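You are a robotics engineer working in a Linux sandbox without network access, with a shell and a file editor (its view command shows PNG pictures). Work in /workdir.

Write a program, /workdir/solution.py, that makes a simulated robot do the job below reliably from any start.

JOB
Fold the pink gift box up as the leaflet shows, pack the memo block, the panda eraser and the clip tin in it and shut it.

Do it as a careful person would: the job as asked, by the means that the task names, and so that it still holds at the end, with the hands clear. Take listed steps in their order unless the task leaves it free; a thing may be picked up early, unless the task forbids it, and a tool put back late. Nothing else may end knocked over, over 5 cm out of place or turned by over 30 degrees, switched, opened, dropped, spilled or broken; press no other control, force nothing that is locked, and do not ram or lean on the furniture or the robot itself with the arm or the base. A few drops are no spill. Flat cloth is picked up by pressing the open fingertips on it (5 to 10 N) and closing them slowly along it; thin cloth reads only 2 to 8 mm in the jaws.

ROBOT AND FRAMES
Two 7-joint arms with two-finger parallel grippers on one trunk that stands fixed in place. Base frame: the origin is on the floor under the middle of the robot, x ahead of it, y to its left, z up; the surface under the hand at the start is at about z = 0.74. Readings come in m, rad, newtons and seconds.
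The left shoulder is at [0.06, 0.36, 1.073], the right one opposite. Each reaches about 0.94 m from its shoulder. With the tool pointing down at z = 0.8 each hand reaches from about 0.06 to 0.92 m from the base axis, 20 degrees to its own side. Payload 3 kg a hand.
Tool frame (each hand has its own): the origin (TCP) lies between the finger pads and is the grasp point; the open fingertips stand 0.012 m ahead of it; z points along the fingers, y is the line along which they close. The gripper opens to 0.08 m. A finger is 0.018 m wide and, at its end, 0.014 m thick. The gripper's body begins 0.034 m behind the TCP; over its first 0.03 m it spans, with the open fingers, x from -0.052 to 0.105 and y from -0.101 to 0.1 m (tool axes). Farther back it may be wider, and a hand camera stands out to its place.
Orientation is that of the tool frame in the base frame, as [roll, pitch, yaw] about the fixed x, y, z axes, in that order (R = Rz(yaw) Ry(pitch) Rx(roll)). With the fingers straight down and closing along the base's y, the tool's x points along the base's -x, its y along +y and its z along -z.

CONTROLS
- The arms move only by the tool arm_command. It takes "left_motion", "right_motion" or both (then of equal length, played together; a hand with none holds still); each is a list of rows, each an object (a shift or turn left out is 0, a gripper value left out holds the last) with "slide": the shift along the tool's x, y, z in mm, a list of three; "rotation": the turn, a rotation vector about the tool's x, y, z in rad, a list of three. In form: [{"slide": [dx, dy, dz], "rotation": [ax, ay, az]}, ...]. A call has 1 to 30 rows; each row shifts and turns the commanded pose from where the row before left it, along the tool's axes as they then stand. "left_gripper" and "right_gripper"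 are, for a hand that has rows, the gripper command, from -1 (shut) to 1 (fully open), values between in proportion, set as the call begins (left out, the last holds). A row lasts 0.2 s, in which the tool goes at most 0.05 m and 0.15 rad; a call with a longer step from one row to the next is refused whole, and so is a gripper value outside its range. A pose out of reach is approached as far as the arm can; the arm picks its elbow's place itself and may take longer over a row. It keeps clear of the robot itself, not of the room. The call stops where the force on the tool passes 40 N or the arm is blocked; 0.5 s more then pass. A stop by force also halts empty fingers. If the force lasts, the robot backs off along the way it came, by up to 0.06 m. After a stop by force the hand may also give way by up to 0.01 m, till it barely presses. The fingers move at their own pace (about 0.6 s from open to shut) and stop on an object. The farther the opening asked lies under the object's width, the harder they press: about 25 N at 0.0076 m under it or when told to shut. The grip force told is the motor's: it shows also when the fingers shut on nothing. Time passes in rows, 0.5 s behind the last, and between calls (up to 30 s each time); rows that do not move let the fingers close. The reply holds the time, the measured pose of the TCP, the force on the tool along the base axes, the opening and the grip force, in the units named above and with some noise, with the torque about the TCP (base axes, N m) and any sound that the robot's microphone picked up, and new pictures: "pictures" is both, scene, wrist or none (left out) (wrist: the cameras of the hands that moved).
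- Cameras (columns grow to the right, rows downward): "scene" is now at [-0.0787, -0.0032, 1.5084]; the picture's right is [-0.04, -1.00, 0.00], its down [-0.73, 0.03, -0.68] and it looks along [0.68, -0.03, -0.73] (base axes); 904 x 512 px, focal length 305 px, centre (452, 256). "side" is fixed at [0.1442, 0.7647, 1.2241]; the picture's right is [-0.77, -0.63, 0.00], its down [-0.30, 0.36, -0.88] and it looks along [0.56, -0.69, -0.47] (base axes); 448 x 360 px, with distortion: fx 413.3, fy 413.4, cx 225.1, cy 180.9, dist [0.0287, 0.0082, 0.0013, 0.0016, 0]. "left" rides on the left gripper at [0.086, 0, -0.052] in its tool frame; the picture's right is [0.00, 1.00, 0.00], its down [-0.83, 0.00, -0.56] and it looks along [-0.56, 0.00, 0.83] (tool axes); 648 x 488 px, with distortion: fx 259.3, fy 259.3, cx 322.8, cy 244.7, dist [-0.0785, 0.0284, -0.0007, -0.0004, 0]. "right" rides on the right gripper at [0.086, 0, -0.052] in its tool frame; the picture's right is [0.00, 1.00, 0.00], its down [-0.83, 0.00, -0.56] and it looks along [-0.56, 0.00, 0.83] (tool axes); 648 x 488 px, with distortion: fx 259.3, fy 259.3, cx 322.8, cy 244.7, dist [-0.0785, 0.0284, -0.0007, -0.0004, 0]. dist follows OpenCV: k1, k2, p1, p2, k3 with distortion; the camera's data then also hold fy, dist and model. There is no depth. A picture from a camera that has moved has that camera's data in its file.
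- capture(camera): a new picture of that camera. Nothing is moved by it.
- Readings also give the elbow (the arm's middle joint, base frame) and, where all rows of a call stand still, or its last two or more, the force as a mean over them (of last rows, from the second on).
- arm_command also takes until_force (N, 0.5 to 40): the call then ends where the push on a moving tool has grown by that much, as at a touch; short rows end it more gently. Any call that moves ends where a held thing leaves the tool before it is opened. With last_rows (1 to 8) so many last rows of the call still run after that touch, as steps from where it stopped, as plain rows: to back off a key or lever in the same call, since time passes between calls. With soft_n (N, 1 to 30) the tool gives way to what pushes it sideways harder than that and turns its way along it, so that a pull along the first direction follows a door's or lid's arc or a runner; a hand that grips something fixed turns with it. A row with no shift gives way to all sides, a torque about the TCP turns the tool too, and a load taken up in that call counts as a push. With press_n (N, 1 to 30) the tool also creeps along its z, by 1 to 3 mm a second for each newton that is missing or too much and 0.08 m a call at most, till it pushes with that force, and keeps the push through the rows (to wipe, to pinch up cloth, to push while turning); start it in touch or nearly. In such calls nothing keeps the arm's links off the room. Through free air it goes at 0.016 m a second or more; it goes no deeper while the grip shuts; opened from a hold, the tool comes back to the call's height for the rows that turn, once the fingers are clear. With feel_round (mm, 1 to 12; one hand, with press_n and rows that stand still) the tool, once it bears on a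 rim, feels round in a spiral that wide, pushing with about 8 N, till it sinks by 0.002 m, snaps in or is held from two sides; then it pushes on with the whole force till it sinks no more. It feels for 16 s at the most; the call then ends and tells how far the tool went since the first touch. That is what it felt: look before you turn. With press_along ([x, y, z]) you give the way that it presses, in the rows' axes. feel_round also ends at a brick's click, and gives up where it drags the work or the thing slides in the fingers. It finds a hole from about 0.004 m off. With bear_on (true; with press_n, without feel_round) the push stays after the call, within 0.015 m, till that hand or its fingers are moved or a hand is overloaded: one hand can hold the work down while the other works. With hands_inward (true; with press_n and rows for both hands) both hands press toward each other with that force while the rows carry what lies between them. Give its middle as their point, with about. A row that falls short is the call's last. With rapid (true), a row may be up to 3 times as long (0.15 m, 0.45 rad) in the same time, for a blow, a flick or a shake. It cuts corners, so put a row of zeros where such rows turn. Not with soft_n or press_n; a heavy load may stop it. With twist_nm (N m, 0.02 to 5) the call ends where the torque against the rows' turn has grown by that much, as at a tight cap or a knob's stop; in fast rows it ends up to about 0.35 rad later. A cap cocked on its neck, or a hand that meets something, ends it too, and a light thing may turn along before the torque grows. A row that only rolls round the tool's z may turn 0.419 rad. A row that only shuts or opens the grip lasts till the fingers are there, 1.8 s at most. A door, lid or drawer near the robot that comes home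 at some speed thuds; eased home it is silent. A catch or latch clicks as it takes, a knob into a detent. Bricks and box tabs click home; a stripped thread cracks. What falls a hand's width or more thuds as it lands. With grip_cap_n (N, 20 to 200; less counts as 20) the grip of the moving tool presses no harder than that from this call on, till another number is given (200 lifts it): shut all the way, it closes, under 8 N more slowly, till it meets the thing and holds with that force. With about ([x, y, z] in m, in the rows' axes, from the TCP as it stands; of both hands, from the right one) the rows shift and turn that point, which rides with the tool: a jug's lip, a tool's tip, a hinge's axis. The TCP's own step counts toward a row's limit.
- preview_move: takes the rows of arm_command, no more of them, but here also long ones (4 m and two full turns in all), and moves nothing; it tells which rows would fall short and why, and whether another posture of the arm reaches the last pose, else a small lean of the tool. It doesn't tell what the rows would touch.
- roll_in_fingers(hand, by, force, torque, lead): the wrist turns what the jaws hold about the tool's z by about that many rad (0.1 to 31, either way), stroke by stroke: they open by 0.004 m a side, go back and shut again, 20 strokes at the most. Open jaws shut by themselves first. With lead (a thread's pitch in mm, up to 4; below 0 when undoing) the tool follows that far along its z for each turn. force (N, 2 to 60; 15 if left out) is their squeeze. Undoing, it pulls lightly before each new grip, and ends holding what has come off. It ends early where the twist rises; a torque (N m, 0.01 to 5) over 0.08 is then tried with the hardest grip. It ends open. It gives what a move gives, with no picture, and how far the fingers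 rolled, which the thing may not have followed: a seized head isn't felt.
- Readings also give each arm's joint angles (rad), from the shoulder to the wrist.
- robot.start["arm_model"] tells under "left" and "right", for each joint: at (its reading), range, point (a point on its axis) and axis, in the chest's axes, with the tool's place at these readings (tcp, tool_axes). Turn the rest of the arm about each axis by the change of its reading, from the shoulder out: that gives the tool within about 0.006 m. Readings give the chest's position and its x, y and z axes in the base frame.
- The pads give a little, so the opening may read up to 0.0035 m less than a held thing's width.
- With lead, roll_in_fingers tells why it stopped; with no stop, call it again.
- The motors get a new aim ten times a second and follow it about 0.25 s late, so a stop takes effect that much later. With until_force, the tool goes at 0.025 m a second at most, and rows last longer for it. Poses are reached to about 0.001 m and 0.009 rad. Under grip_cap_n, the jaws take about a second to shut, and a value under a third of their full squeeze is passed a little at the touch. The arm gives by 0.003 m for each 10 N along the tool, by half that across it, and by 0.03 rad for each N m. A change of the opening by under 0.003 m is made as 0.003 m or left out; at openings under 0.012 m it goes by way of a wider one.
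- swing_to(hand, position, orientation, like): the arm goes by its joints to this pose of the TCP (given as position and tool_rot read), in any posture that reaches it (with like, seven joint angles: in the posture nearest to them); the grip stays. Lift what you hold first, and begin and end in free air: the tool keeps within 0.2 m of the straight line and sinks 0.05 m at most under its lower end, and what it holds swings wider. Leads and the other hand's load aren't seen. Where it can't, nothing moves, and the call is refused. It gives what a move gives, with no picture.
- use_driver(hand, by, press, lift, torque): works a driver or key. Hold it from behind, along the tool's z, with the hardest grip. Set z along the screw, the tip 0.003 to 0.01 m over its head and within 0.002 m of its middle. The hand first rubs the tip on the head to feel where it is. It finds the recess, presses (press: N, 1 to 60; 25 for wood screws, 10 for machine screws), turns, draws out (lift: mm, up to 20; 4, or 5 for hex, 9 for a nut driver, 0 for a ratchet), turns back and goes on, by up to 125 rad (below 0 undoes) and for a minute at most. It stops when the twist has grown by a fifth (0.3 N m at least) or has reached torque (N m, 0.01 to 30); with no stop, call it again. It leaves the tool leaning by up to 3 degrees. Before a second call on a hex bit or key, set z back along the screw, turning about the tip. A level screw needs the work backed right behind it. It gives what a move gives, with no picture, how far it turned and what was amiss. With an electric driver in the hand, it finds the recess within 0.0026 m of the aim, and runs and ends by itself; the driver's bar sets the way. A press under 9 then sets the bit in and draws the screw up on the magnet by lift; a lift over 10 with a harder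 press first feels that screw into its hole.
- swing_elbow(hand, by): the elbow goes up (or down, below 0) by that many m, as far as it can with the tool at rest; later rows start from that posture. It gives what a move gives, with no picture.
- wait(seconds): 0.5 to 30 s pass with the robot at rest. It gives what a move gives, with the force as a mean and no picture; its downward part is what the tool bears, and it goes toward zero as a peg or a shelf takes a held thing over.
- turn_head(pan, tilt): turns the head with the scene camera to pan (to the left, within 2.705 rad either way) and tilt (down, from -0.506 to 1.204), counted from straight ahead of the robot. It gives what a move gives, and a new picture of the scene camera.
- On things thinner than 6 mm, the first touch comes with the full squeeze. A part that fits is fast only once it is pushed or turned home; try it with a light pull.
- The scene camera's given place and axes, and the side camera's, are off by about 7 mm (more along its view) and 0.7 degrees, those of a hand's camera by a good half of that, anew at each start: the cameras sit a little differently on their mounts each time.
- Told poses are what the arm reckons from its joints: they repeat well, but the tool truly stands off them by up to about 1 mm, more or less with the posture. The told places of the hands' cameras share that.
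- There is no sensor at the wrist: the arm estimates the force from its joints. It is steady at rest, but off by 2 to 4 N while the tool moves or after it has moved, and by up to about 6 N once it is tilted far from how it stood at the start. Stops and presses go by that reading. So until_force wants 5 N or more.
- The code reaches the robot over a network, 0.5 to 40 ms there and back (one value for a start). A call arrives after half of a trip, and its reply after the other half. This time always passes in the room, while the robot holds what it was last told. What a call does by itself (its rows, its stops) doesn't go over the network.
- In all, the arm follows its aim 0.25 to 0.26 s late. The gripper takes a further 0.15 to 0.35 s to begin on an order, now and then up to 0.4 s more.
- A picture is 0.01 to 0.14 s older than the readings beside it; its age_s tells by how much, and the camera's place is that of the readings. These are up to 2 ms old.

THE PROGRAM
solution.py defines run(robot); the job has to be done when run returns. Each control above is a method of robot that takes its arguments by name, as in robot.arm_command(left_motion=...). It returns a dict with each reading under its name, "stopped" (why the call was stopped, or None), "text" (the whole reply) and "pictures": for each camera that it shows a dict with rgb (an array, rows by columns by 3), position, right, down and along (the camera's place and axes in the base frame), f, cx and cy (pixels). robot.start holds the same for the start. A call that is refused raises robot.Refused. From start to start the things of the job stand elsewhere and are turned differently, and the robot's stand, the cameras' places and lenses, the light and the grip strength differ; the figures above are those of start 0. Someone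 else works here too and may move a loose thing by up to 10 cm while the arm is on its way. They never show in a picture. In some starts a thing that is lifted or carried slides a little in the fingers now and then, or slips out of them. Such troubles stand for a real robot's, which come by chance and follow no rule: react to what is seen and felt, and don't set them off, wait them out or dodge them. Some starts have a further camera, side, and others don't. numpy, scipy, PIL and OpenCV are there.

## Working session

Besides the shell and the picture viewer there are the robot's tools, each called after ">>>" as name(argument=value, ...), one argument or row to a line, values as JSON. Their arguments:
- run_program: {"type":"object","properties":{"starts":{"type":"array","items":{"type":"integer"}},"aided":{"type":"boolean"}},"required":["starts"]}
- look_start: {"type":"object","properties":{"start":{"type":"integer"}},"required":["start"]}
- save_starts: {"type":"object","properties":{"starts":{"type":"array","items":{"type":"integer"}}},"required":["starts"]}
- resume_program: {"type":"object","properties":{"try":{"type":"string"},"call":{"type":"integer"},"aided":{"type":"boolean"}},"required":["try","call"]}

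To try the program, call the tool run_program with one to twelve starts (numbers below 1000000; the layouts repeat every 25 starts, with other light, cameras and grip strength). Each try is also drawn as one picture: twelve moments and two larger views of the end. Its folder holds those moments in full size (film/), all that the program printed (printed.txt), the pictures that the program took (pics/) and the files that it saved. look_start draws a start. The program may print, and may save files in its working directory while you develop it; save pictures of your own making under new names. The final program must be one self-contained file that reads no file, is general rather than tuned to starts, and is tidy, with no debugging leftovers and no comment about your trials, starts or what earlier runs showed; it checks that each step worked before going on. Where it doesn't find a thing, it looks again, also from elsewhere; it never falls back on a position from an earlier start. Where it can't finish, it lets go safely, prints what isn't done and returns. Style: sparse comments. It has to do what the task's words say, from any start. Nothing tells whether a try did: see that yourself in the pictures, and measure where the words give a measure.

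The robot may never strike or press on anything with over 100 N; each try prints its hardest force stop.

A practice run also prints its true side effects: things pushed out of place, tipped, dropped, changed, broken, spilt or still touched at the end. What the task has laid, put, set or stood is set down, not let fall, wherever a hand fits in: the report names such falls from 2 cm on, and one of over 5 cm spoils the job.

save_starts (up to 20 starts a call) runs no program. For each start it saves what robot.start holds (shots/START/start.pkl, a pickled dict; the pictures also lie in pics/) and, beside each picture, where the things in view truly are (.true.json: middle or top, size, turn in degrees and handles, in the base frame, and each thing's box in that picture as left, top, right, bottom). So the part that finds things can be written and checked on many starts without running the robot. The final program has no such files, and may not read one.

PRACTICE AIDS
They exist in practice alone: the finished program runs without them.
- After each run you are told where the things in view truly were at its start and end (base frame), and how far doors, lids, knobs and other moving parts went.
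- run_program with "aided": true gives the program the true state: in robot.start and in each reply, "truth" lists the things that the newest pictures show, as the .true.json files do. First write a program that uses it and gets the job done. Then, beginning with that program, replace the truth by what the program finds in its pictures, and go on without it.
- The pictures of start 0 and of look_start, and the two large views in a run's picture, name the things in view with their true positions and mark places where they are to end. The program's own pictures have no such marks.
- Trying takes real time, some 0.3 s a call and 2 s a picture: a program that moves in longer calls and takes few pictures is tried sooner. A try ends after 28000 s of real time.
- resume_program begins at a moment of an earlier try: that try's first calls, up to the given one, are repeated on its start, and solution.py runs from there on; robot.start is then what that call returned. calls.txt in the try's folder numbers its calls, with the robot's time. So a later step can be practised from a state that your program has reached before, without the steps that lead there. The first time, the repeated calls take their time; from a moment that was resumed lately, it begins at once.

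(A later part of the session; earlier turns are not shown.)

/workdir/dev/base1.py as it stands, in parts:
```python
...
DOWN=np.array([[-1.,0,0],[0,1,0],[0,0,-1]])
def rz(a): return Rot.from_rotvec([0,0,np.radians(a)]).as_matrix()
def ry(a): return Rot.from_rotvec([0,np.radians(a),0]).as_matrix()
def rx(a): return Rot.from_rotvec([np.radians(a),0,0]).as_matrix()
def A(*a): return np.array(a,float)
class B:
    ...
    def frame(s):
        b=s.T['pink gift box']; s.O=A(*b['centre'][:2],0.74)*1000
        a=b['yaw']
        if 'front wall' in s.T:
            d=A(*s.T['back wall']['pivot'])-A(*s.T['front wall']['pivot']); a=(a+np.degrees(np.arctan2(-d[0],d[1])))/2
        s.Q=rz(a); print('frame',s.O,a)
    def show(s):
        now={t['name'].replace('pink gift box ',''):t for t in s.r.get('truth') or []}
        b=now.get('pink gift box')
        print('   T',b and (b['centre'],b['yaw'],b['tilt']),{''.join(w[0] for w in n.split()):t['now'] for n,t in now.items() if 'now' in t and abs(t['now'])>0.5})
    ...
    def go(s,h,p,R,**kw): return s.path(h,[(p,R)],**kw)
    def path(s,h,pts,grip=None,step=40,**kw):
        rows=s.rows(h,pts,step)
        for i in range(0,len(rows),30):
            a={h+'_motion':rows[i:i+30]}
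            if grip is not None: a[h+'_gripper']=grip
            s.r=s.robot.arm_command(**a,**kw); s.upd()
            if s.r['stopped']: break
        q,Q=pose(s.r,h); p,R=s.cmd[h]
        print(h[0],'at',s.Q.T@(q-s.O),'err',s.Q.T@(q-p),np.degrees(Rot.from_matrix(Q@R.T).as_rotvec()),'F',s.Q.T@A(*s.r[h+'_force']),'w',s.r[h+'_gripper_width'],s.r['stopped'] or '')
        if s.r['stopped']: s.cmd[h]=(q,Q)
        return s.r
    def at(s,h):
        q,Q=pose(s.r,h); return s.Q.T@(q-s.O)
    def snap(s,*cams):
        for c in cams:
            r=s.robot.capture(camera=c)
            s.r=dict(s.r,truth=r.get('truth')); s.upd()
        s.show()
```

```bash
cd /workdir; cat dev/base1.py > solution.py; cat >> solution.py <<'E'
def run(robot):
    b=B(robot); b.frame()
    RL=rx(-25)@rz(90)@DOWN
    b.go('left',[0,70,200],RL,grip=-1)
    b.go('left',[0,70,30],RL,grip=-1)
    b.go('left',[0,70,0],RL,step=4,until_force=6)
    b.go('left',b.at('left')-A(0,0,6),RL,step=2)
    b.go('right',[0,-200,150],DOWN,grip=-1)
    b.go('right',[165,-50,100],DOWN)
    b.go('right',[165,-50,25],DOWN)
    b.go('right',[165,-50,0],DOWN,step=3,until_force=6)
    z=b.at('right')[2]
    b.go('right',[155,-50,z],DOWN,step=2)
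    for u in (149,148,147,146,145):
        b.go('right',[u,-50,z],DOWN,step=2); b.show()
    for a in (3,6,10,20,30):
        b.go('right',[145-48*(1-np.cos(np.radians(a))),-50,z+48*np.sin(np.radians(a))],DOWN,step=2); b.show()
    b.snap('left','side')
E
```

```text
(no output)
```

>>> run_program(
  starts=[0],
  aided=true,
)

```text
start 0: the program ran to its end; ended at 26 s after 21 calls; force stops 0; side effects: gift is still touched; picture: runs/006_start0/film.png
truly, at the start (base frame, m): pink gift box middle [0.591, 0.111, 0.741], turned -13.0 degrees; memo block middle [0.663, -0.159, 0.753], turned 112.0 degrees; pink gift box inside top [0.591, 0.113, 0.743], turned -13.0 degrees; panda eraser middle [0.587, -0.185, 0.752], turned 103.0 degrees; clip tin middle [0.746, -0.131, 0.753], turned 109.0 degrees; pink gift box left side middle [0.478, 0.136, 0.741], turned to 0.0 degrees (shut 90.0, open 0.0); pink gift box left back ear middle [0.501, 0.239, 0.741], turned to 0.0 degrees (shut 90.0, open 0.0); blue present tray middle [0.67, -0.157, 0.746], turned 19.0 degrees; pink gift box back wall middle [0.614, 0.215, 0.741], turned to -0.0 degrees (shut 90.0, open 0.0); pink gift box left front ear middle [0.454, 0.031, 0.741], turned to -0.0 degrees (shut 90.0, open 0.0); pink gift box front wall middle [0.568, 0.007, 0.741], turned to -0.0 degrees (shut 90.0, open 0.0); pink gift box left lid wing middle [0.533, 0.339, 0.741], turned to 0.0 degrees (shut 90.0, open 0.0); pink gift box wall top middle [0.562, -0.02, 0.741], turned to -0.0 degrees (shut 90.0, open 0.0); pink gift box inner wall middle [0.556, -0.047, 0.741], turned to 0.0 degrees (shut 90.0, open 0.0); pink gift box lid middle [0.636, 0.313, 0.741], turned to 0.0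 degrees (shut 90.0, open 0.0); pink gift box right side middle [0.704, 0.086, 0.741], turned to 0.0 degrees (shut 90.0, open 0.0)
truly, at the end (base frame, m): pink gift box middle [0.588, 0.113, 0.741], turned -14.0 degrees; memo block middle [0.663, -0.159, 0.753], turned 112.0 degrees; pink gift box inside top [0.588, 0.114, 0.743], turned -14.0 degrees; panda eraser middle [0.587, -0.185, 0.752], turned 103.0 degrees; clip tin middle [0.746, -0.131, 0.753], turned 109.0 degrees; pink gift box back wall middle [0.614, 0.216, 0.741], turned to 0.0 degrees (shut 90.0, open 0.0); pink gift box right side middle [0.701, 0.084, 0.742], turned to 0.1 degrees (shut 90.0, open 0.0); pink gift box right front ear middle [0.674, -0.02, 0.742], turned to 0.0 degrees (shut 90.0, open 0.0); pink gift box right back ear middle [0.726, 0.187, 0.742], turned to 0.1 degrees (shut 90.0, open 0.0); pink gift box left back ear middle [0.501, 0.243, 0.742], turned to 0.1 degrees (shut 90.0, open 0.0); pink gift box left side middle [0.475, 0.141, 0.742], turned to 0.1 degrees (shut 90.0, open 0.0); pink gift box lid middle [0.638, 0.314, 0.741], turned to -0.0 degrees (shut 90.0, open 0.0); pink gift box front wall middle [0.562, 0.009, 0.742], turned to 0.0 degrees (shut 90.0, open 0.0); pink gift box wall top middle [0.555, -0.018, 0.742], turned to 0.0 degrees (shut 90.0, open 0.0); pink gift box right lid wing middle [0.742, 0.291, 0.741], turned to 0.0 degrees (shut 90.0, open 0.0); pink gift box left lid wing middle [0.536, 0.342, 0.742], turned to 0.0 degrees (shut 90.0, open 0.0)
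truly, parts that move: pink gift box left side turns from 90 (shut) to 0 (open) degrees: 0 at the start, 0 to 0.1 on the way, 0.1 at the end; pink gift box left back ear turns from 90 (shut) to 0 (open) degrees: 0 at the start, 0 to 0.1 on the way, 0.1 at the end; pink gift box back wall turns from 90 (shut) to 0 (open) degrees: -0 at the start, -0 to 0.1 on the way, 0 at the end; pink gift box left front ear turns from 90 (shut) to 0 (open) degrees: -0 at the start, -0 to -0 on the way, -0 at the end; pink gift box front wall turns from 90 (shut) to 0 (open) degrees: -0 at the start, -0 to -0 on the way, 0 at the end; pink gift box left lid wing turns from 90 (shut) to 0 (open) degrees: 0 at the start, 0 to 0 on the way, 0 at the end; pink gift box wall top turns from 90 (shut) to 0 (open) degrees: -0 at the start, -0 to -0 on the way, 0 at the end; pink gift box inner wall turns from 90 (shut) to 0 (open) degrees: 0 at the start, 0 to 0 on the way, -0 at the end
frame [591. 111. 740.] -12.840191745909916
l at [ -0.2  70.6 199.7] err [-0.2  0.6 -0.3] [-0.   0.1  0.3] F [ 0.5  1.3 -0.8] w 0.0 
l at [ 0.3 70.6 30.4] err [0.3 0.6 0.4] [-0.1 -0.1  0.1] F [-0.   0.5  0.5] w 0.0 
l at [-0.  70.3 17.8] err [-0.   0.3 17.8] [-0.   0.   0.2] F [1.7 1.8 1.3] w 0.0 stopped in row 5 (left hand): the force on the tool changed by as much as was asked; the commanded pose now lies on the row's line, as far along as the tool got
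l at [ 0.2 70.2 17.5] err [ 0.2 -0.1  5.7] [-0.1 -0.1  0.1] F [-3.5  1.3 15.1] w 0.0 
r at [   0.4 -200.7  150.2] err [ 0.4 -0.7  0.2] [ 0.1  0.2 -0.1] F [-0.   0.6  0. ] w 0.0 
r at [165.  -51.1  99.9] err [-0.  -1.1 -0.1] [-0.1  0.   0. ] F [-2.1 -1.  -1.1] w 0.0 
r at [165.7 -50.7  26.8] err [ 0.7 -0.7  1.8] [ 0.1 -0.1 -0.1] F [ 0.2 -0.2 -1.1] w 0.0 
r at [165.8 -51.   11.7] err [ 0.8 -1.  11.7] [-0.  -0.1 -0.1] F [ 0.1  0.  -1.1] w 0.0 stopped in row 7 (right hand): the force on the tool changed by as much as was asked; the commanded pose now lies on the row's line, as far along as the tool got
r at [154.9 -49.6  11.7] err [-0.1  0.4  0. ] [ 0.1 -0.1 -0.1] F [ 2.2 -0.2  0.9] w 0.0 
r at [149.2 -49.3  11.6] err [ 0.2  0.7 -0.1] [-0.  -0.1 -0.1] F [ 2.9 -1.7  2.8] w 0.0 
   T ([0.592, 0.111, 0.741], -13.0, 0) {}
r at [147.9 -49.5  11.7] err [-0.1  0.5  0. ] [-0.  -0.1 -0.1] F [ 2.8 -0.8  2.3] w 0.0 
   T ([0.591, 0.111, 0.741], -13.0, 0) {}
r at [147.1 -49.6  11.7] err [0.1 0.4 0. ] [-0.  -0.1 -0.1] F [ 3.1 -0.9  1.7] w 0.0 
   T ([0.59, 0.112, 0.741], -13.0, 0) {}
r at [146.6 -49.2  11.7] err [0.6 0.8 0. ] [-0.  -0.1 -0.1] F [ 3.7 -2.1  1.9] w 0.0 
   T ([0.59, 0.112, 0.741], -13.0, 0) {}
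r at [145.5 -49.2  11.5] err [ 0.5  0.8 -0.2] [-0.1 -0.2 -0.1] F [ 3.7 -0.9  1.9] w 0.0 
   T ([0.589, 0.112, 0.742], -14.0, 0) {}
r at [144.5 -49.2  13.5] err [-0.5  0.8 -0.7] [-0.  -0.1 -0.1] F [ 0.9 -0.5 -0.2] w 0.0 
   T ([0.588, 0.113, 0.741], -14.0, 0) {}
r at [144.4 -49.3  15.9] err [-0.4  0.7 -0.8] [-0.  -0.1 -0.1] F [ 1.1 -0.8 -0.6] w 0.0 
   T ([0.588, 0.113, 0.741], -14.0, 0) {}
r at [144.5 -49.3  19.2] err [ 0.2  0.7 -0.8] [-0.  -0.1 -0.1] F [ 1.  -0.7 -1. ] w 0.0 
   T ([0.588, 0.113, 0.741], -14.0, 0) {}
r at [142.4 -49.5  27.1] err [ 0.3  0.5 -1. ] [-0.  -0.1 -0.1] F [ 1.  -1.2 -0.6] w 0.0 
   T ([0.588, 0.113, 0.741], -14.0, 0) {}
r at [138.5 -48.5  35.3] err [-0.   1.5 -0.4] [-0.  -0.1 -0.1] F [ 0.  -0.5 -1.4] w 0.0 
   T ([0.588, 0.113, 0.741], -14.0, 0) {}
   T ([0.588, 0.113, 0.741], -14.0, 0) {}
```

```bash
cd /workdir; cat dev/base1.py > solution.py; cat >> solution.py <<'E'
def run(robot):
    b=B(robot); b.frame()
    RL=ry(-10)@DOWN
    b.go('left',[-50,0,200],RL,grip=-1)
    b.go('left',[-50,0,30],RL,grip=-1)
    b.go('left',[-50,0,0],RL,step=4,until_force=6)
    b.go('left',b.at('left')-A(0,0,8),RL,step=2)
    b.go('right',[165,-200,150],DOWN,grip=-1)
    for R,u0,g in ((DOWN,149,-1),(ry(6)@DOWN,150,-1),(ry(-8)@DOWN,148,-1),(rz(90)@DOWN,154,-1)):
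        b.go('right',[165,0,100],R,grip=g)
        b.go('right',[165,0,25],R)
        b.go('right',[165,0,0],R,step=3,until_force=6)
        z=b.at('right')[2]+.3
        b.go('right',[u0+4,0,z],R,step=2)
        b.go('right',[u0-8,0,z],R,step=1,until_force=6); b.show()
        u=b.at('right')[0]-1
        b.go('right',[u,0,z],R,step=2); b.show()
        for a in (3,8,20):
            b.go('right',[u-48*(1-np.cos(np.radians(a))),0,z+48*np.sin(np.radians(a))],R,step=2); b.show()
        b.go('right',[165,0,40],R); b.show(); b.frame()
E
sed -i "s/s.r\['stopped'\] or '')/(s.r['stopped'] or '')[:60])/" dev/base1.py solution.py
```

```text
(no output)
```

>>> run_program(
  starts=[0],
  aided=true,
)

```text
start 0: the program ran to its end; ended at 91 s after 48 calls; force stops 0; side effects: gift is still touched; picture: runs/007_start0/film.png
truly, at the start (base frame, m): pink gift box middle [0.591, 0.111, 0.741], turned -13.0 degrees; memo block middle [0.663, -0.159, 0.753], turned 112.0 degrees; pink gift box inside top [0.591, 0.113, 0.743], turned -13.0 degrees; panda eraser middle [0.587, -0.185, 0.752], turned 103.0 degrees; clip tin middle [0.746, -0.131, 0.753], turned 109.0 degrees; pink gift box left side middle [0.478, 0.136, 0.741], turned to 0.0 degrees (shut 90.0, open 0.0); pink gift box left back ear middle [0.501, 0.239, 0.741], turned to 0.0 degrees (shut 90.0, open 0.0); blue present tray middle [0.67, -0.157, 0.746], turned 19.0 degrees; pink gift box back wall middle [0.614, 0.215, 0.741], turned to -0.0 degrees (shut 90.0, open 0.0); pink gift box left front ear middle [0.454, 0.031, 0.741], turned to -0.0 degrees (shut 90.0, open 0.0); pink gift box front wall middle [0.568, 0.007, 0.741], turned to -0.0 degrees (shut 90.0,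 open 0.0); pink gift box left lid wing middle [0.533, 0.339, 0.741], turned to 0.0 degrees (shut 90.0, open 0.0); pink gift box wall top middle [0.562, -0.02, 0.741], turned to -0.0 degrees (shut 90.0, open 0.0); pink gift box inner wall middle [0.556, -0.047, 0.741], turned to 0.0 degrees (shut 90.0, open 0.0); pink gift box lid middle [0.636, 0.313, 0.741], turned to 0.0 degrees (shut 90.0, open 0.0); pink gift box right side middle [0.704, 0.086, 0.741], turned to 0.0 degrees (shut 90.0, open 0.0)
truly, at the end (base frame, m): pink gift box middle [0.593, 0.11, 0.741], turned -12.0 degrees; memo block middle [0.663, -0.159, 0.753], turned 112.0 degrees; pink gift box inside top [0.593, 0.111, 0.743], turned -12.0 degrees; panda eraser middle [0.587, -0.185, 0.752], turned 103.0 degrees; clip tin middle [0.746, -0.131, 0.753], turned 109.0 degrees; pink gift box left side middle [0.479, 0.135, 0.742], turned to 0.1 degrees (shut 90.0, open 0.0); pink gift box right side middle [0.706, 0.085, 0.742], turned to 0.0 degrees (shut 90.0, open 0.0); pink gift box back wall middle [0.616, 0.214, 0.741], turned to 0.0 degrees (shut 90.0, open 0.0); pink gift box front wall middle [0.57, 0.006, 0.742], turned to 0.0 degrees (shut 90.0, open 0.0); pink gift box left back ear middle [0.502, 0.238, 0.742], turned to 0.1 degrees (shut 90.0, open 0.0); pink gift box left front ear middle [0.456, 0.03, 0.742], turned to 0.0 degrees (shut 90.0, open 0.0); pink gift box right front ear middle [0.683, -0.02, 0.742], turned to -0.0 degrees (shut 90.0, open 0.0); pink gift box wall top middle [0.564, -0.021, 0.742], turned to -0.0 degrees (shut 90.0, open 0.0); pink gift box right back ear middle [0.729, 0.188, 0.742], turned to 0.0 degrees (shut 90.0, open 0.0); pink gift box inner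 wall middle [0.558, -0.048, 0.742], turned to -0.0 degrees (shut 90.0, open 0.0); pink gift box lid middle [0.637, 0.312, 0.742], turned to -0.0 degrees (shut 90.0, open 0.0)
truly, parts that move: pink gift box left side turns from 90 (shut) to 0 (open) degrees: 0 at the start, 0 to 0.1 on the way, 0.1 at the end; pink gift box left back ear turns from 90 (shut) to 0 (open) degrees: 0 at the start, 0 to 0.1 on the way, 0.1 at the end; pink gift box back wall turns from 90 (shut) to 0 (open) degrees: -0 at the start, -0 to 0.1 on the way, 0 at the end; pink gift box left front ear turns from 90 (shut) to 0 (open) degrees: -0 at the start, -0 to -0 on the way, 0 at the end; pink gift box front wall turns from 90 (shut) to 0 (open) degrees: -0 at the start, -0 to -0 on the way, 0 at the end; pink gift box left lid wing turns from 90 (shut) to 0 (open) degrees: 0 at the start, 0 to 0 on the way, 0 at the end; pink gift box wall top turns from 90 (shut) to 0 (open) degrees: -0 at the start, -0 to -0 on the way, -0 at the end; pink gift box inner wall turns from 90 (shut) to 0 (open) degrees: 0 at the start, 0 to 0 on the way, -0 at the end
0 
   T ([0.593, 0.11, 0.741], -12.0, 0) {}
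frame [593. 110. 740.] -12.169543639163102
r at [150.1 -22.  159.9] err [-14.9 -22.   59.9] [-0.6 -4.3 -0.5] F [ 0.2 -1.4 -0.5] w 0.0 
r at [155.2 -21.5  84.8] err [ -9.8 -21.5  59.8] [-0.7 -4.3 -0.5] F [ 1.3 -0.4 -0.4] w 0.0 
r at [157.3 -21.2  59.4] err [ -7.7 -21.2  59.4] [-0.6 -4.3 -0.5] F [-0.2 -0.1  0.1] w 0.0 
r at [141.2 -20.8 119.6] err [-10.8 -20.8  59.9] [-0.6 -4.3 -0.5] F [ 1.2 -1.2  0.9] w 0.0 
r at [129.4 -21.  118.3] err [-10.6 -21.   58.6] [-0.7 -4.3 -0.5] F [ 0.4 -1.1 -0.7] w 0.0 
   T ([0.593, 0.11, 0.741], -12.0, 0) {}
r at [118.8 -22.  118. ] err [ -9.6 -22.   58.3] [-0.7 -4.3 -0.6] F [ 0.6 -1.5 -1. ] w 0.0 
   T ([0.593, 0.11, 0.741], -12.0, 0) {}
r at [117.9 -21.3 120.2] err [-10.4 -21.3  58. ] [-0.6 -4.3 -0.5] F [-0.1 -1.4 -1. ] w 0.0 
   T ([0.593, 0.11, 0.741], -12.0, 0) {}
r at [117.  -20.5 124. ] err [-11.  -20.5  57.6] [-0.6 -4.3 -0.5] F [-0.1 -1.1 -1.2] w 0.0 
   T ([0.593, 0.11, 0.741], -12.0, 0) {}
r at [114.  -21.1 133.9] err [-11.5 -21.1  57.8] [-0.7 -4.3 -0.5] F [ 0.3 -0.3 -0.4] w 0.0 
   T ([0.593, 0.11, 0.741], -12.0, 0) {}
r at [155.9 -21.7 100.7] err [ -9.1 -21.7  60.7] [-0.7 -4.1 -0.5] F [-0.3  0.3 -1. ] w 0.0 
   T ([0.593, 0.11, 0.741], -12.0, 0) {}
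frame [593. 110. 740.] -12.169543639163102
r at [150.8 -21.5 160.5] err [-14.2 -21.5  60.5] [-0.7 -4.3 -0.6] F [ 0.  -0.2 -1.4] w 0.0 
r at [157.  -21.   86.6] err [ -8.  -21.   61.6] [-0.6 -4.4 -0.7] F [-0.  -0.7  0.8] w 0.0 
r at [158.5 -21.   61. ] err [ -6.5 -21.   61. ] [-0.6 -4.4 -0.7] F [1.2 0.2 0.6] w 0.0 
r at [147.5 -21.5 122.6] err [-10.5 -21.5  61.3] [-0.6 -4.4 -0.7] F [-0.3  0.6 -1.2] w 0.0 
r at [137.  -21.7 121.6] err [ -9.  -21.7  60.3] [-0.6 -4.5 -0.7] F [ 0.8  0.2 -0.2] w 0.0 
   T ([0.593, 0.11, 0.741], -12.0, 0) {}
r at [126.7 -21.3 121. ] err [ -9.2 -21.3  59.7] [-0.6 -4.5 -0.7] F [ 0.4 -0.6 -0.5] w 0.0 
   T ([0.593, 0.11, 0.741], -12.0, 0) {}
r at [126.  -21.3 122.9] err [ -9.9 -21.3  59.1] [-0.6 -4.4 -0.7] F [ 0.4 -0.1 -1.1] w 0.0 
   T ([0.593, 0.11, 0.741], -12.0, 0) {}
r at [124.8 -21.2 126.9] err [-10.7 -21.2  58.9] [-0.6 -4.4 -0.7] F [ 0.9 -0.2 -1. ] w 0.0 
   T ([0.593, 0.11, 0.741], -12.0, 0) {}
r at [122.4 -20.9 137.4] err [-10.7 -20.9  59.7] [-0.6 -4.5 -0.7] F [ 0.4 -0.5 -1.1] w 0.0 
   T ([0.593, 0.11, 0.741], -12.0, 0) {}
r at [156.3 -21.3 101.4] err [ -8.7 -21.3  61.4] [-0.6 -4.4 -0.7] F [-0.2  0.1 -1.9] w 0.0 
   T ([0.593, 0.11, 0.741], -12.0, 0) {}
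frame [593. 110. 740.] -12.2071463230428
```

```bash
cd /workdir; cat $(ls -d runs/* | tail -1)/printed.txt | sed 's/err.*F/F/' | head -62
```

```text
frame [591. 111. 740.] -12.840191745909916
l at [-50.5  -0.3 200.5] F [-0.5  1.4  1. ] w 0.0 
l at [-50.3  -0.3  30.1] F [ 1.1  1.5 -0.3] w 0.0 
l at [-50.8   0.4  16.6] F [0.3 0.9 0. ] w 0.0 stopped in row 5 (left hand): the force on the tool changed 
l at [-49.7   0.3  16.2] F [-4.3  3.1 17.6] w 0.0 
r at [ 165.1 -200.3  150.2] F [-1.4 -0.8  0.4] w 0.0 
r at [163.5 -13.7 102.7] F [ 0.4 -0.8 -0.1] w 0.0 
r at [162.1 -15.1  56.8] F [ 0.1 -0.4 -0.5] w 0.0 
r at [161.1 -16.2  34.6] F [-0.4  0.1 -0.8] w 0.0 
r at [149.8 -16.2  69. ] F [-0.2 -0.  -0.1] w 0.0 
r at [137.9 -16.1  68.9] F [ 0.7 -1.3 -0.5] w 0.0 
   T ([0.592, 0.11, 0.741], -13.0, 0) {}
r at [133.9 -16.6  69. ] F [ 0.7 -1.4 -0.3] w 0.0 
   T ([0.592, 0.11, 0.741], -13.0, 0) {}
r at [133.  -16.7  71.6] F [ 0.8 -0.6 -0.3] w 0.0 
   T ([0.592, 0.11, 0.741], -13.0, 0) {}
r at [133.  -16.8  75.3] F [ 0.6 -0.3 -1. ] w 0.0 
   T ([0.592, 0.11, 0.741], -12.0, 0) {}
r at [130.8 -16.7  85.1] F [ 0.4 -0.2  0.2] w 0.0 
   T ([0.592, 0.11, 0.741], -12.0, 0) {}
r at [161.3 -16.5  74.2] F [-0.1 -1.3 -0.7] w 0.0 
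   T ([0.593, 0.11, 0.741], -12.0, 0) {}
frame [593. 110. 740.] -12.169543639163102
r at [159.4 -17.9  95.8] F [ 0.1 -0.1 -0.3] w 0.0 
r at [159.4 -19.6  76.3] F [ 0.8  0.1 -1.3] w 0.0 
r at [158.9 -21.1  60.2] F [ 0.1  0.2 -0.6] w 0.0 
r at [142.  -21.2 119.8] F [-0.9 -1.4 -0.7] w 0.0 
r at [130.2 -21.1 118.7] F [-0.2 -0.4 -0.4] w 0.0 
   T ([0.593, 0.11, 0.741], -12.0, 0) {}
r at [117.4 -20.7 118. ] F [-0.7 -0.1  0. ] w 0.0 
   T ([0.593, 0.11, 0.741], -12.0, 0) {}
r at [117.  -20.8 119.5] F [-0.7 -0.7 -0.2] w 0.0 
   T ([0.593, 0.11, 0.741], -12.0, 0) {}
r at [116.3 -21.1 123.6] F [-0.5 -0.4 -1.1] w 0.0 
   T ([0.593, 0.11, 0.741], -12.0, 0) {}
r at [112.7 -20.8 133.6] F [-1.  -0.3 -1.1] w 0.0 
   T ([0.593, 0.11, 0.741], -12.0, 0) {}
r at [154.6 -21.4  99.8] F [ 0.6 -0.3 -1.7] w 0.0 
   T ([0.593, 0.11, 0.741], -12.0, 0) {}
frame [593. 110. 740.] -12.169543639163102
r at [150.1 -22.  159.9] F [ 0.2 -1.4 -0.5] w 0.0 
r at [155.2 -21.5  84.8] F [ 1.3 -0.4 -0.4] w 0.0 
r at [157.3 -21.2  59.4] F [-0.2 -0.1  0.1] w 0.0 
r at [141.2 -20.8 119.6] F [ 1.2 -1.2  0.9] w 0.0 
r at [129.4 -21.  118.3] F [ 0.4 -1.1 -0.7] w 0.0 
   T ([0.593, 0.11, 0.741], -12.0, 0) {}
r at [118.8 -22.  118. ] F [ 0.6 -1.5 -1. ] w 0.0 
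   T ([0.593, 0.11, 0.741], -12.0, 0) {}
r at [117.9 -21.3 120.2] F [-0.1 -1.4 -1. ] w 0.0 
   T ([0.593, 0.11, 0.741], -12.0, 0) {}
r at [117.  -20.5 124. ] F [-0.1 -1.1 -1.2] w 0.0 
   T ([0.593, 0.11, 0.741], -12.0, 0) {}
r at [114.  -21.1 133.9] F [ 0.3 -0.3 -0.4] w 0.0 
   T ([0.593, 0.11, 0.741], -12.0, 0) {}
r at [155.9 -21.7 100.7] F [-0.3  0.3 -1. ] w 0.0 
   T ([0.593, 0.11, 0.741], -12.0, 0) {}
frame [593. 110. 740.] -12.169543639163102
r at [150.8 -21.5 160.5] F [ 0.  -0.2 -1.4] w 0.0 
r at [157.  -21.   86.6] F [-0.  -0.7  0.8] w 0.0 
r at [158.5 -21.   61. ] F [1.2 0.2 0.6] w 0.0 
r at [147.5 -21.5 122.6] F [-0.3  0.6 -1.2] w 0.0 
r at [137.  -21.7 121.6] F [ 0.8  0.2 -0.2] w 0.0 
```

```bash
cd /workdir; ls runs/007_start0/film; python3 -c "
import cv2,glob,numpy as np
fs=sorted(glob.glob('runs/007_start0/film/*'))
print(cv2.imread(fs[0]).shape)
cv2.imwrite('pics/a.png',np.hstack([cv2.imread(fs[i])[60:400,150:750] for i in (3,7)]))"
```

```text
00_0s.png
01_6s.png
02_18s.png
03_23s.png
04_28s.png
05_37s.png
06_48s.png
07_58s.png
08_64s.png
09_71s.png
10_87s.png
11_91s.png
(400, 640, 3)
```

View /workdir/pics/a.png

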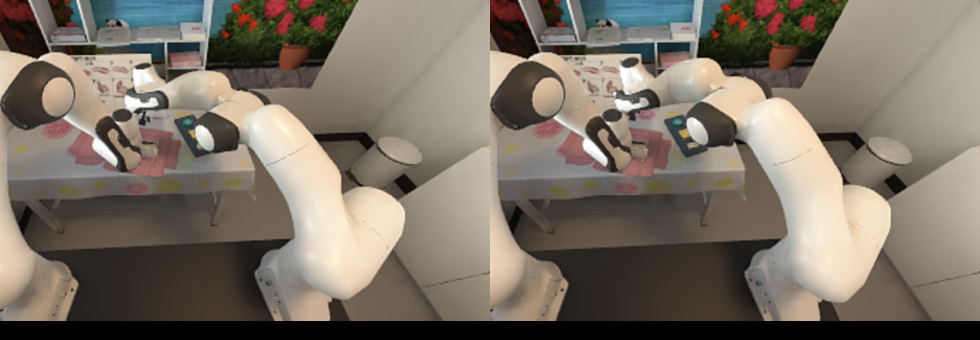

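```bash
cd /workdir; python3 - <<'E'
s=open('dev/base1.py').read()
s=s.replace("""print(h[0],'at',s.Q.T@(q-s.O),'err',s.Q.T@(q-p),np.degrees(Rot.from_matrix(Q@R.T).as_rotvec()),'F',s.Q.T@A(*s.r[h+'_force']),'w',s.r[h+'_gripper_width'],(s.r['stopped'] or '')[:60])""",
"""now={t['name'].replace('pink gift box ',''):t for t in s.r.get('truth') or []}; b=now.get('pink gift box')
        e=s.Q.T@(q-p); extra=s.r['text'].split('head pan')[1].split('\\n')[1:]
        print(h[0],s.Q.T@(q-s.O),'e%s'%e if abs(e).max()>1.5 else '','F',s.Q.T@A(*s.r[h+'_force']),'|',b and (s.Q.T@(A(*b['centre'])*1000-s.O)).round().astype(int),b and b['yaw'],b and b['tilt'] or '',' '.join(''.join(w[0] for w in n.split())+'=%g'%t['now'] for n,t in now.items() if 'now' in t and abs(t['now'])>0.5),'TOUCH' if 'as much as was asked' in str(extra) else ' '.join(extra)[:300])""")
open('dev/base1.py','w').write(s)
E
cat dev/base1.py > solution.py; cat >> solution.py <<'E'
def run(robot):
    b=B(robot); b.frame()
    RL=ry(-10)@DOWN
    b.go('left',[165,100,250],DOWN,grip=-1)
    b.go('right',[-50,0,150],RL,grip=-1)
    b.go('right',[-50,0,30],RL,grip=-1)
    b.go('right',[-50,0,0],RL,step=4,until_force=6)
    b.go('right',b.at('right')-A(0,0,8),RL,step=2)
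    for R,u0,g in ((DOWN,149,-1),(ry(6)@DOWN,150,-1),(ry(-8)@DOWN,148,-1),(rz(45)@DOWN,156,-1)):
        b.go('left',[165,0,25],R,grip=g)
        b.go('left',[165,0,0],R,step=3,until_force=6)
        z=b.at('left')[2]+.3
        b.go('left',[u0+4,0,z],R,step=2)
        b.go('left',[u0-8,0,z],R,step=1,until_force=6)
        u=b.at('left')[0]-1
        b.go('left',[u,0,z],R,step=2)
        for a in (3,8,20):
            b.go('left',[u-48*(1-np.cos(np.radians(a))),0,z+48*np.sin(np.radians(a))],R,step=2)
        b.go('left',[165,0,40],R); b.frame()
E
```

```text
(no output)
```

>>> run_program(
  starts=[0],
  aided=true,
)

```text
start 0: the program ran to its end; ended at 66 s after 41 calls; force stops 1, the hardest at 40 N; side effects: gift is still touched; picture: runs/008_start0/film.png
truly, at the start (base frame, m): pink gift box middle [0.591, 0.111, 0.741], turned -13.0 degrees; memo block middle [0.663, -0.159, 0.753], turned 112.0 degrees; pink gift box inside top [0.591, 0.113, 0.743], turned -13.0 degrees; panda eraser middle [0.587, -0.185, 0.752], turned 103.0 degrees; clip tin middle [0.746, -0.131, 0.753], turned 109.0 degrees; pink gift box left side middle [0.478, 0.136, 0.741], turned to 0.0 degrees (shut 90.0, open 0.0); pink gift box left back ear middle [0.501, 0.239, 0.741], turned to 0.0 degrees (shut 90.0, open 0.0); blue present tray middle [0.67, -0.157, 0.746], turned 19.0 degrees; pink gift box back wall middle [0.614, 0.215, 0.741], turned to -0.0 degrees (shut 90.0, open 0.0); pink gift box left front ear middle [0.454, 0.031, 0.741], turned to -0.0 degrees (shut 90.0, open 0.0); pink gift box front wall middle [0.568, 0.007, 0.741], turned to -0.0 degrees (shut 90.0, open 0.0); pink gift box left lid wing middle [0.533, 0.339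, 0.741], turned to 0.0 degrees (shut 90.0, open 0.0); pink gift box wall top middle [0.562, -0.02, 0.741], turned to -0.0 degrees (shut 90.0, open 0.0); pink gift box inner wall middle [0.556, -0.047, 0.741], turned to 0.0 degrees (shut 90.0, open 0.0); pink gift box lid middle [0.636, 0.313, 0.741], turned to 0.0 degrees (shut 90.0, open 0.0); pink gift box right side middle [0.704, 0.086, 0.741], turned to 0.0 degrees (shut 90.0, open 0.0)
truly, at the end (base frame, m): pink gift box middle [0.569, 0.123, 0.741], turned -14.0 degrees; memo block middle [0.663, -0.159, 0.753], turned 112.0 degrees; pink gift box inside top [0.569, 0.125, 0.743], turned -14.0 degrees; panda eraser middle [0.587, -0.185, 0.752], turned 103.0 degrees; clip tin middle [0.746, -0.131, 0.753], turned 109.0 degrees; pink gift box right side middle [0.681, 0.094, 0.742], turned to 0.9 degrees (shut 90.0, open 0.0); pink gift box left side middle [0.456, 0.152, 0.742], turned to 0.1 degrees (shut 90.0, open 0.0); pink gift box front wall middle [0.542, 0.02, 0.742], turned to 0.0 degrees (shut 90.0, open 0.0); pink gift box back wall middle [0.595, 0.226, 0.741], turned to 0.0 degrees (shut 90.0, open 0.0); pink gift box right back ear middle [0.707, 0.197, 0.742], turned to 0.1 degrees (shut 90.0, open 0.0); pink gift box right front ear middle [0.654, -0.01, 0.742], turned to 0.0 degrees (shut 90.0, open 0.0); pink gift box wall top middle [0.535, -0.007, 0.742], turned to -0.0 degrees (shut 90.0, open 0.0); pink gift box left front ear middle [0.429, 0.048, 0.742], turned to 0.0 degrees (shut 90.0, open 0.0); pink gift box left back ear middle [0.482, 0.254, 0.742], turned to 0.0 degrees (shut 90.0, open 0.0); pink gift box inner wall middle [0.528, -0.033, 0.742], turned to -0.0 degrees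 (shut 90.0, open 0.0); pink gift box lid middle [0.62, 0.324, 0.741], turned to -0.0 degrees (shut 90.0, open 0.0)
truly, parts that move: pink gift box left side turns from 90 (shut) to 0 (open) degrees: 0 at the start, 0 to 0.1 on the way, 0.1 at the end; pink gift box left back ear turns from 90 (shut) to 0 (open) degrees: 0 at the start, 0 to 0.1 on the way, 0 at the end; pink gift box back wall turns from 90 (shut) to 0 (open) degrees: -0 at the start, -0 to 0.1 on the way, 0 at the end; pink gift box left front ear turns from 90 (shut) to 0 (open) degrees: -0 at the start, -0 to -0 on the way, 0 at the end; pink gift box front wall turns from 90 (shut) to 0 (open) degrees: -0 at the start, -0 to -0 on the way, 0 at the end; pink gift box left lid wing turns from 90 (shut) to 0 (open) degrees: 0 at the start, 0 to 0 on the way, 0 at the end; pink gift box wall top turns from 90 (shut) to 0 (open) degrees: -0 at the start, -0 to -0 on the way, -0 at the end; pink gift box inner wall turns from 90 (shut) to 0 (open) degrees: 0 at the start, 0 to 0 on the way, -0 at the end
0 N
l [142.5   0.   13.1]  F [0.6 1.4 1. ] | [-8  0  1] -13.0   stops so far: 1, the hardest at 40 N
l [141.7   0.1  12.9]  F [0.4 0.9 0.9] | [-9  0  1] -13.0   stops so far: 1, the hardest at 40 N
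l [141.5   0.   15.8]  F [0.5 1.1 1.5] | [-9  0  1] -13.0   stops so far: 1, the hardest at 40 N
l [141.6  -0.2  19.3]  F [ 0.4  1.3 -0.3] | [-9  0  1] -13.0   stops so far: 1, the hardest at 40 N
l [138.6  -0.6  29.4]  F [-0.   0.2 -1. ] | [-9  0  1] -13.0   stops so far: 1, the hardest at 40 N
l [165.    0.1  40.1]  F [-1.6  0.9  1.4] | [-8  0  1] -13.0   stops so far: 1, the hardest at 40 N
frame [585. 115. 740.] -13.049921541133147
l [165.5   0.5  24. ]  F [-0.7  1.6 -0.4] | [0 1 1] -13.0   stops so far: 1, the hardest at 40 N
l [164.8   0.3  13.4] e[-0.2  0.3 13.4] F [-3.2  0.3  2.9] | [0 1 1] -13.0   TOUCH
l [152.   -0.4  13.4]  F [-0.3  0.3 -0.6] | [0 1 1] -13.0   stops so far: 1, the hardest at 40 N
l [140.3  -0.5  13.5]  F [-0.2  2.2 -0.6] | [-7  1  1] -14.0   stops so far: 1, the hardest at 40 N
l [139.3   0.1  13.5]  F [-0.   2.4 -0.2] | [-9  2  1] -14.0   stops so far: 1, the hardest at 40 N
l [139.2  -0.2  15.6]  F [-0.7  0.9 -0.8] | [-9  2  1] -14.0   stops so far: 1, the hardest at 40 N
l [138.7   0.2  18.9]  F [-0.5  1.7 -1. ] | [-9  2  1] -14.0   stops so far: 1, the hardest at 40 N
l [136.9  -0.1  29.3]  F [ 0.5  0.1 -1.1] | [-9  2  1] -14.0   stops so far: 1, the hardest at 40 N
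l [164.2  -0.7  39.6]  F [ 0.3  1.3 -0.7] | [-9  2  1] -14.0   stops so far: 1, the hardest at 40 N
frame [577. 119. 740.] -13.9327333437403
l [164.9  -0.4  24.1]  F [ 0.4  2.9 -1.6] | [1 0 1] -14.0   stops so far: 1, the hardest at 40 N
l [164.5  -0.6  12.2] e[-0.5 -0.6 12.2] F [1.1 1.2 1.2] | [1 0 1] -14.0   TOUCH
l [160.2   0.4  12.3]  F [0.8 0.3 0.4] | [1 0 1] -14.0   stops so far: 1, the hardest at 40 N
l [148.5  -0.9  12.6]  F [ 0.8  0.8 -0.4] | [-9  2  1] -14.0   stops so far: 1, the hardest at 40 N
l [148.2   0.1  12.7]  F [ 0.7  0.3 -0.3] | [-9  2  1] -14.0   stops so far: 1, the hardest at 40 N
l [148.1   0.1  14.9]  F [ 0.7  0.2 -0.3] | [-9  2  1] -14.0  rs=0.8 stops so far: 1, the hardest at 40 N
l [147.2  -0.3  19.8]  F [-0.5 -0.3 -0.5] | [-10   2   1] -14.0  rs=0.9 stops so far: 1, the hardest at 40 N
l [144.9  -0.   28.7]  F [-0.8  0.2 -0.4] | [-10   2   1] -14.0  rs=0.9 stops so far: 1, the hardest at 40 N
l [164.6   0.1  39.6]  F [-0.5  0.5 -0.6] | [-9  2  1] -14.0  rs=0.9 stops so far: 1, the hardest at 40 N
frame [569. 123. 740.] -14.273519631044456
```

```bash
cd /workdir; cat $(ls -d runs/* | tail -1)/printed.txt | head -14
```

```text
frame [591. 111. 740.] -12.840191745909916
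l [164.6 100.3 249.7]  F [ 0.1  1.8 -1. ] | [0 0 1] -13.0   
r [-49.1  -0.5 149.6]  F [ 0.4 -0.6  0.4] | [0 0 1] -13.0   
r [-50.1  -0.   29.1]  F [-1.1 -0.6  0.5] | [0 0 1] -13.0   
r [-50.5   0.4  15.8] e[-0.5  0.4 15.8] F [0.2 0.  1.3] | [1 1 1] -13.0   TOUCH
r [-50.3   0.6  15.6] e[0.2 0.2 7.8] F [-2.7 -4.5 16.3] | [1 1 1] -13.0   
l [166.1   0.4  25.7]  F [ 0.3 -0.3 -0.4] | [1 1 1] -13.0   
l [167.7  -0.6  13.6] e[ 2.7 -0.6 13.6] F [-0.5  1.6 -0.1] | [1 1 1] -13.0   
l [153.5   0.4  22.5] e[0.5 0.4 8.6] F [ 1.5  2.1 -0.2] | [1 2 1] -13.0   
l [142.1  -0.3  22.5] e[ 1.1 -0.3  8.6] F [-1.   0.9 -0.8] | [1 2 1] -13.0   
l [142.1  -0.2  22.5] e[ 1.  -0.2  8.6] F [-1.1  1.  -1. ] | [1 2 1] -13.0   
l [141.8  -0.3  25.4] e[ 0.8 -0.3  9. ] F [-1.   0.3 -1.6] | [1 2 1] -13.0   
l [141.5   0.1  29.2] e[0.9 0.1 8.6] F [-0.3  0.5  0.3] | [1 2 1] -13.0   
l [138.9  -0.   38.5] e[ 0.7 -0.   8.2] F [-0.4  1.7  0.8] | [1 2 1] -13.0   
```

```bash
cd /workdir; cat $(ls -d runs/* | tail -1)/printed.txt | sed -n 15,21p; head -22 runs/008_start0/calls.txt
```

```text
l [165.2   0.2  48.1] e[0.2 0.2 8.1] F [-0.2 -0.2 -1.2] | [2 2 1] -13.0   
frame [593. 113. 740.] -12.7071463230428
l [165.4   0.6  33.4] e[0.4 0.6 8.4] F [0.4 2.6 0.2] | [0 0 1] -13.0   
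l [152.5  -3.3  13.4] e[-12.5  -3.3  13.4] F [-2.3  2.9  3.3] | [0 0 1] -13.0   stops so far: 1, the hardest at 40 N stopped in row 2 (left hand): the force on the tool passed its limit at 40 N (the readings are from after the stop); the commanded pose is now the measured one
l [153.9  -0.2  13.2]  F [-0.5  1.7 -0.5] | [0 0 1] -13.0   stops so far: 1, the hardest at 40 N
l [142.5   0.   13.1]  F [0.6 1.4 1. ] | [-8  0  1] -13.0   stops so far: 1, the hardest at 40 N
l [141.7   0.1  12.9]  F [0.4 0.9 0.9] | [-9  0  1] -13.0   stops so far: 1, the hardest at 40 N
1 2.3 s arm_command
2 6.0 s arm_command
3 7.8 s arm_command
4 9.5 s arm_command
5 10.8 s arm_command
6 12.7 s arm_command
7 15.4 s arm_command
8 17.9 s arm_command
9 21.1 s arm_command
10 21.8 s arm_command
11 22.7 s arm_command
12 23.9 s arm_command
13 25.6 s arm_command
14 26.3 s arm_command
15 27.2 s arm_command
16 29.6 s arm_command
17 30.6 s arm_command
18 33.6 s arm_command
19 34.4 s arm_command
20 35.2 s arm_command
21 36.4 s arm_command
22 38.1 s arm_command
```

```bash
cd /workdir; cat dev/base1.py > solution.py; cat >> solution.py <<'E'
def run(robot):
    b=B(robot); b.frame()
    print(robot.preview_move(left_motion=[dict(slide=[0,0,3])]*5)['text'])
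    b.go('left',[165,0,0],DOWN,step=3,until_force=6)
    print(b.r['text'],[k for k in b.r])
    b.snap('side')
    print(robot.preview_move(left_motion=[dict(slide=[10,0,0])]*12))
E
```

```text
(no output)
```

>>> resume_program(
  try="008_start0",
  call=6,
  aided=true,
)

```text
start 0: the program ran to its end; ended at 15 s after 4 calls; force stops 0; side effects: gift is still touched; picture: runs/009_start0/film.png
truly, at the start (base frame, m): pink gift box middle [0.591, 0.111, 0.741], turned -13.0 degrees; memo block middle [0.663, -0.159, 0.753], turned 112.0 degrees; pink gift box inside top [0.591, 0.113, 0.743], turned -13.0 degrees; panda eraser middle [0.587, -0.185, 0.752], turned 103.0 degrees; clip tin middle [0.746, -0.131, 0.753], turned 109.0 degrees; pink gift box left side middle [0.478, 0.136, 0.741], turned to 0.0 degrees (shut 90.0, open 0.0); pink gift box left back ear middle [0.501, 0.239, 0.741], turned to 0.0 degrees (shut 90.0, open 0.0); blue present tray middle [0.67, -0.157, 0.746], turned 19.0 degrees; pink gift box back wall middle [0.614, 0.215, 0.741], turned to -0.0 degrees (shut 90.0, open 0.0); pink gift box left front ear middle [0.454, 0.031, 0.741], turned to -0.0 degrees (shut 90.0, open 0.0); pink gift box front wall middle [0.568, 0.007, 0.741], turned to -0.0 degrees (shut 90.0, open 0.0); pink gift box left lid wing middle [0.533, 0.339, 0.741], turned to 0.0 degrees (shut 90.0, open 0.0); pink gift box wall top middle [0.562, -0.02, 0.741], turned to -0.0 degrees (shut 90.0, open 0.0); pink gift box inner wall middle [0.556, -0.047, 0.741], turned to 0.0 degrees (shut 90.0, open 0.0); pink gift box lid middle [0.636, 0.313, 0.741], turned to 0.0 degrees (shut 90.0, open 0.0); pink gift box right side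 middle [0.704, 0.086, 0.741], turned to 0.0 degrees (shut 90.0, open 0.0)
truly, at the end (base frame, m): pink gift box middle [0.592, 0.112, 0.741], turned -13.0 degrees; memo block middle [0.663, -0.159, 0.753], turned 112.0 degrees; pink gift box inside top [0.592, 0.114, 0.743], turned -13.0 degrees; panda eraser middle [0.587, -0.185, 0.752], turned 103.0 degrees; clip tin middle [0.746, -0.131, 0.753], turned 109.0 degrees; pink gift box right side middle [0.705, 0.087, 0.741], turned to 0.0 degrees (shut 90.0, open 0.0); pink gift box left side middle [0.479, 0.138, 0.741], turned to 0.1 degrees (shut 90.0, open 0.0); pink gift box right front ear middle [0.682, -0.018, 0.742], turned to -0.0 degrees (shut 90.0, open 0.0); pink gift box front wall middle [0.569, 0.009, 0.742], turned to 0.0 degrees (shut 90.0, open 0.0); pink gift box back wall middle [0.615, 0.216, 0.741], turned to 0.1 degrees (shut 90.0, open 0.0); pink gift box right back ear middle [0.728, 0.19, 0.742], turned to 0.0 degrees (shut 90.0, open 0.0); pink gift box left back ear middle [0.502, 0.241, 0.741], turned to 0.0 degrees (shut 90.0, open 0.0); pink gift box left front ear middle [0.455, 0.033, 0.742], turned to 0.0 degrees (shut 90.0, open 0.0); pink gift box wall top middle [0.563, -0.019, 0.742], turned to -0.0 degrees (shut 90.0, open 0.0); pink gift box inner wall middle [0.557, -0.045, 0.742], turned to -0.0 degrees (shut 90.0, open 0.0); pink gift box lid middle [0.637, 0.315, 0.742], turned to -0.0 degrees (shut 90.0, open 0.0)
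truly, parts that move: pink gift box left side turns from 90 (shut) to 0 (open) degrees: 0 at the start, 0 to 0.1 on the way, 0.1 at the end; pink gift box left back ear turns from 90 (shut) to 0 (open) degrees: 0 at the start, 0 to 0 on the way, 0 at the end; pink gift box back wall turns from 90 (shut) to 0 (open) degrees: -0 at the start, -0 to 0.1 on the way, 0.1 at the end; pink gift box left front ear turns from 90 (shut) to 0 (open) degrees: -0 at the start, -0 to -0 on the way, 0 at the end; pink gift box front wall turns from 90 (shut) to 0 (open) degrees: -0 at the start, -0 to -0 on the way, 0 at the end; pink gift box left lid wing turns from 90 (shut) to 0 (open) degrees: 0 at the start, 0 to 0 on the way, 0 at the end; pink gift box wall top turns from 90 (shut) to 0 (open) degrees: -0 at the start, -0 to -0 on the way, -0 at the end; pink gift box inner wall turns from 90 (shut) to 0 (open) degrees: 0 at the start, 0 to 0 on the way, -0 at the end
.752], 'size': [0.05, 0.028, 0.017], 'yaw': 103.0, 'tilt': 0, 'foot_top_z': [0.744, 0.761]}, {'name': 'clip tin', 'centre': [0.746, -0.131, 0.753], 'size': [0.049, 0.049, 0.018], 'yaw': 109.0, 'tilt': 0, 'foot_top_z': [0.744, 0.762]}, {'name': 'pink gift box right side', 'centre': [0.705, 0.087, 0.741], 'moves': 'turns', 'axis': [-0.22, -0.98, 0.0], 'pivot': [0.681, 0.092, 0.741], 'now': 0.0, 'shut_open': [90.0, 0.0]}, {'name': 'pink gift box left side', 'centre': [0.479, 0.138, 0.741], 'moves': 'turns', 'axis': [0.22, 0.98, 0.0], 'pivot': [0.503, 0.132, 0.741], 'now': 0.1, 'shut_open': [90.0, 0.0]}, {'name': 'pink gift box right front ear', 'centre': [0.682, -0.018, 0.742], 'handles': [[0.673, -0.039, 0.742]], 'moves': 'turns', 'axis': [-0.98, 0.22, 0.0], 'pivot': [0.689, 0.011, 0.742], 'now': -0.0, 'shut_open':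 [90.0, 0.0]}, {'name': 'pink gift box front wall', 'centre': [0.569, 0.009, 0.742], 'moves': 'turns', 'axis': [-0.98, 0.22, 0.0], 'pivot': [0.574, 0.033, 0.741], 'now': 0.0, 'shut_open': [90.0, 0.0]}, {'name': 'pink gift box back wall', 'centre': [0.615, 0.216, 0.741], 'moves': 'turns', 'axis': [0.98, -0.22, 0.0], 'pivot': [0.61, 0.192, 0.741], 'now': 0.1, 'shut_open': [90.0, 0.0]}, {'name': 'pink gift box right back ear', 'centre': [0.728, 0.19, 0.742], 'handles': [[0.729, 0.212, 0.742]], 'moves': 'turns', 'axis': [0.98, -0.22, 0.0], 'pivot': [0.723, 0.163, 0.741], 'now': 0.0, 'shut_open': [90.0, 0.0]}, {'name': 'pink gift box left back ear', 'centre': [0.502, 0.241, 0.741], 'handles': [[0.516, 0.259, 0.742]], 'moves': 'turns', 'axis': [0.98, -0.22, 0.0], 'pivot': [0.495, 0.214, 0.741], 'now': 0.0, 'shut_open': [90.0, 0.0]}, {'name': 'pink gift box left front ear', 'centre': [0.455, 0.033, 0.742], 'handles': [[0.46, 0.008, 0.742]], 'moves': 'turns', 'axis': [-0.98, 0.22, 0.0], 'pivot': [0.461, 0.061, 0.742], 'now': 0.0, 'shut_open': [90.0, 0.0]}, {'name': 'pink gift box wall top', 'centre': [0.563, -0.019, 0.742], 'moves': 'turns', 'axis': [-0.98, 0.22, 0.0], 'pivot': [0.564, -0.015, 0.742], 'now': -0.0, 'shut_open': [90.0, 0.0]}, {'name': 'pink gift box inner wall', 'centre': [0.557, -0.045, 0.742], 'handles': [[0.553, -0.061, 0.742]], 'moves': 'turns', 'axis': [-0.98, 0.22, 0.0], 'pivot': [0.562, -0.022, 0.742], 'now': -0.0, 'shut_open': [90.0, 0.0]}, {'name': 'pink gift box lid', 'centre': [0.637, 0.315, 0.742], 'moves': 'turns', 'axis': [0.98, -0.22, 0.0], 'pivot': [0.62, 0.24, 0.742], 'now': -0.0, 'shut_open': [90.0, 0.0]}], 'pictures': {}}
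```

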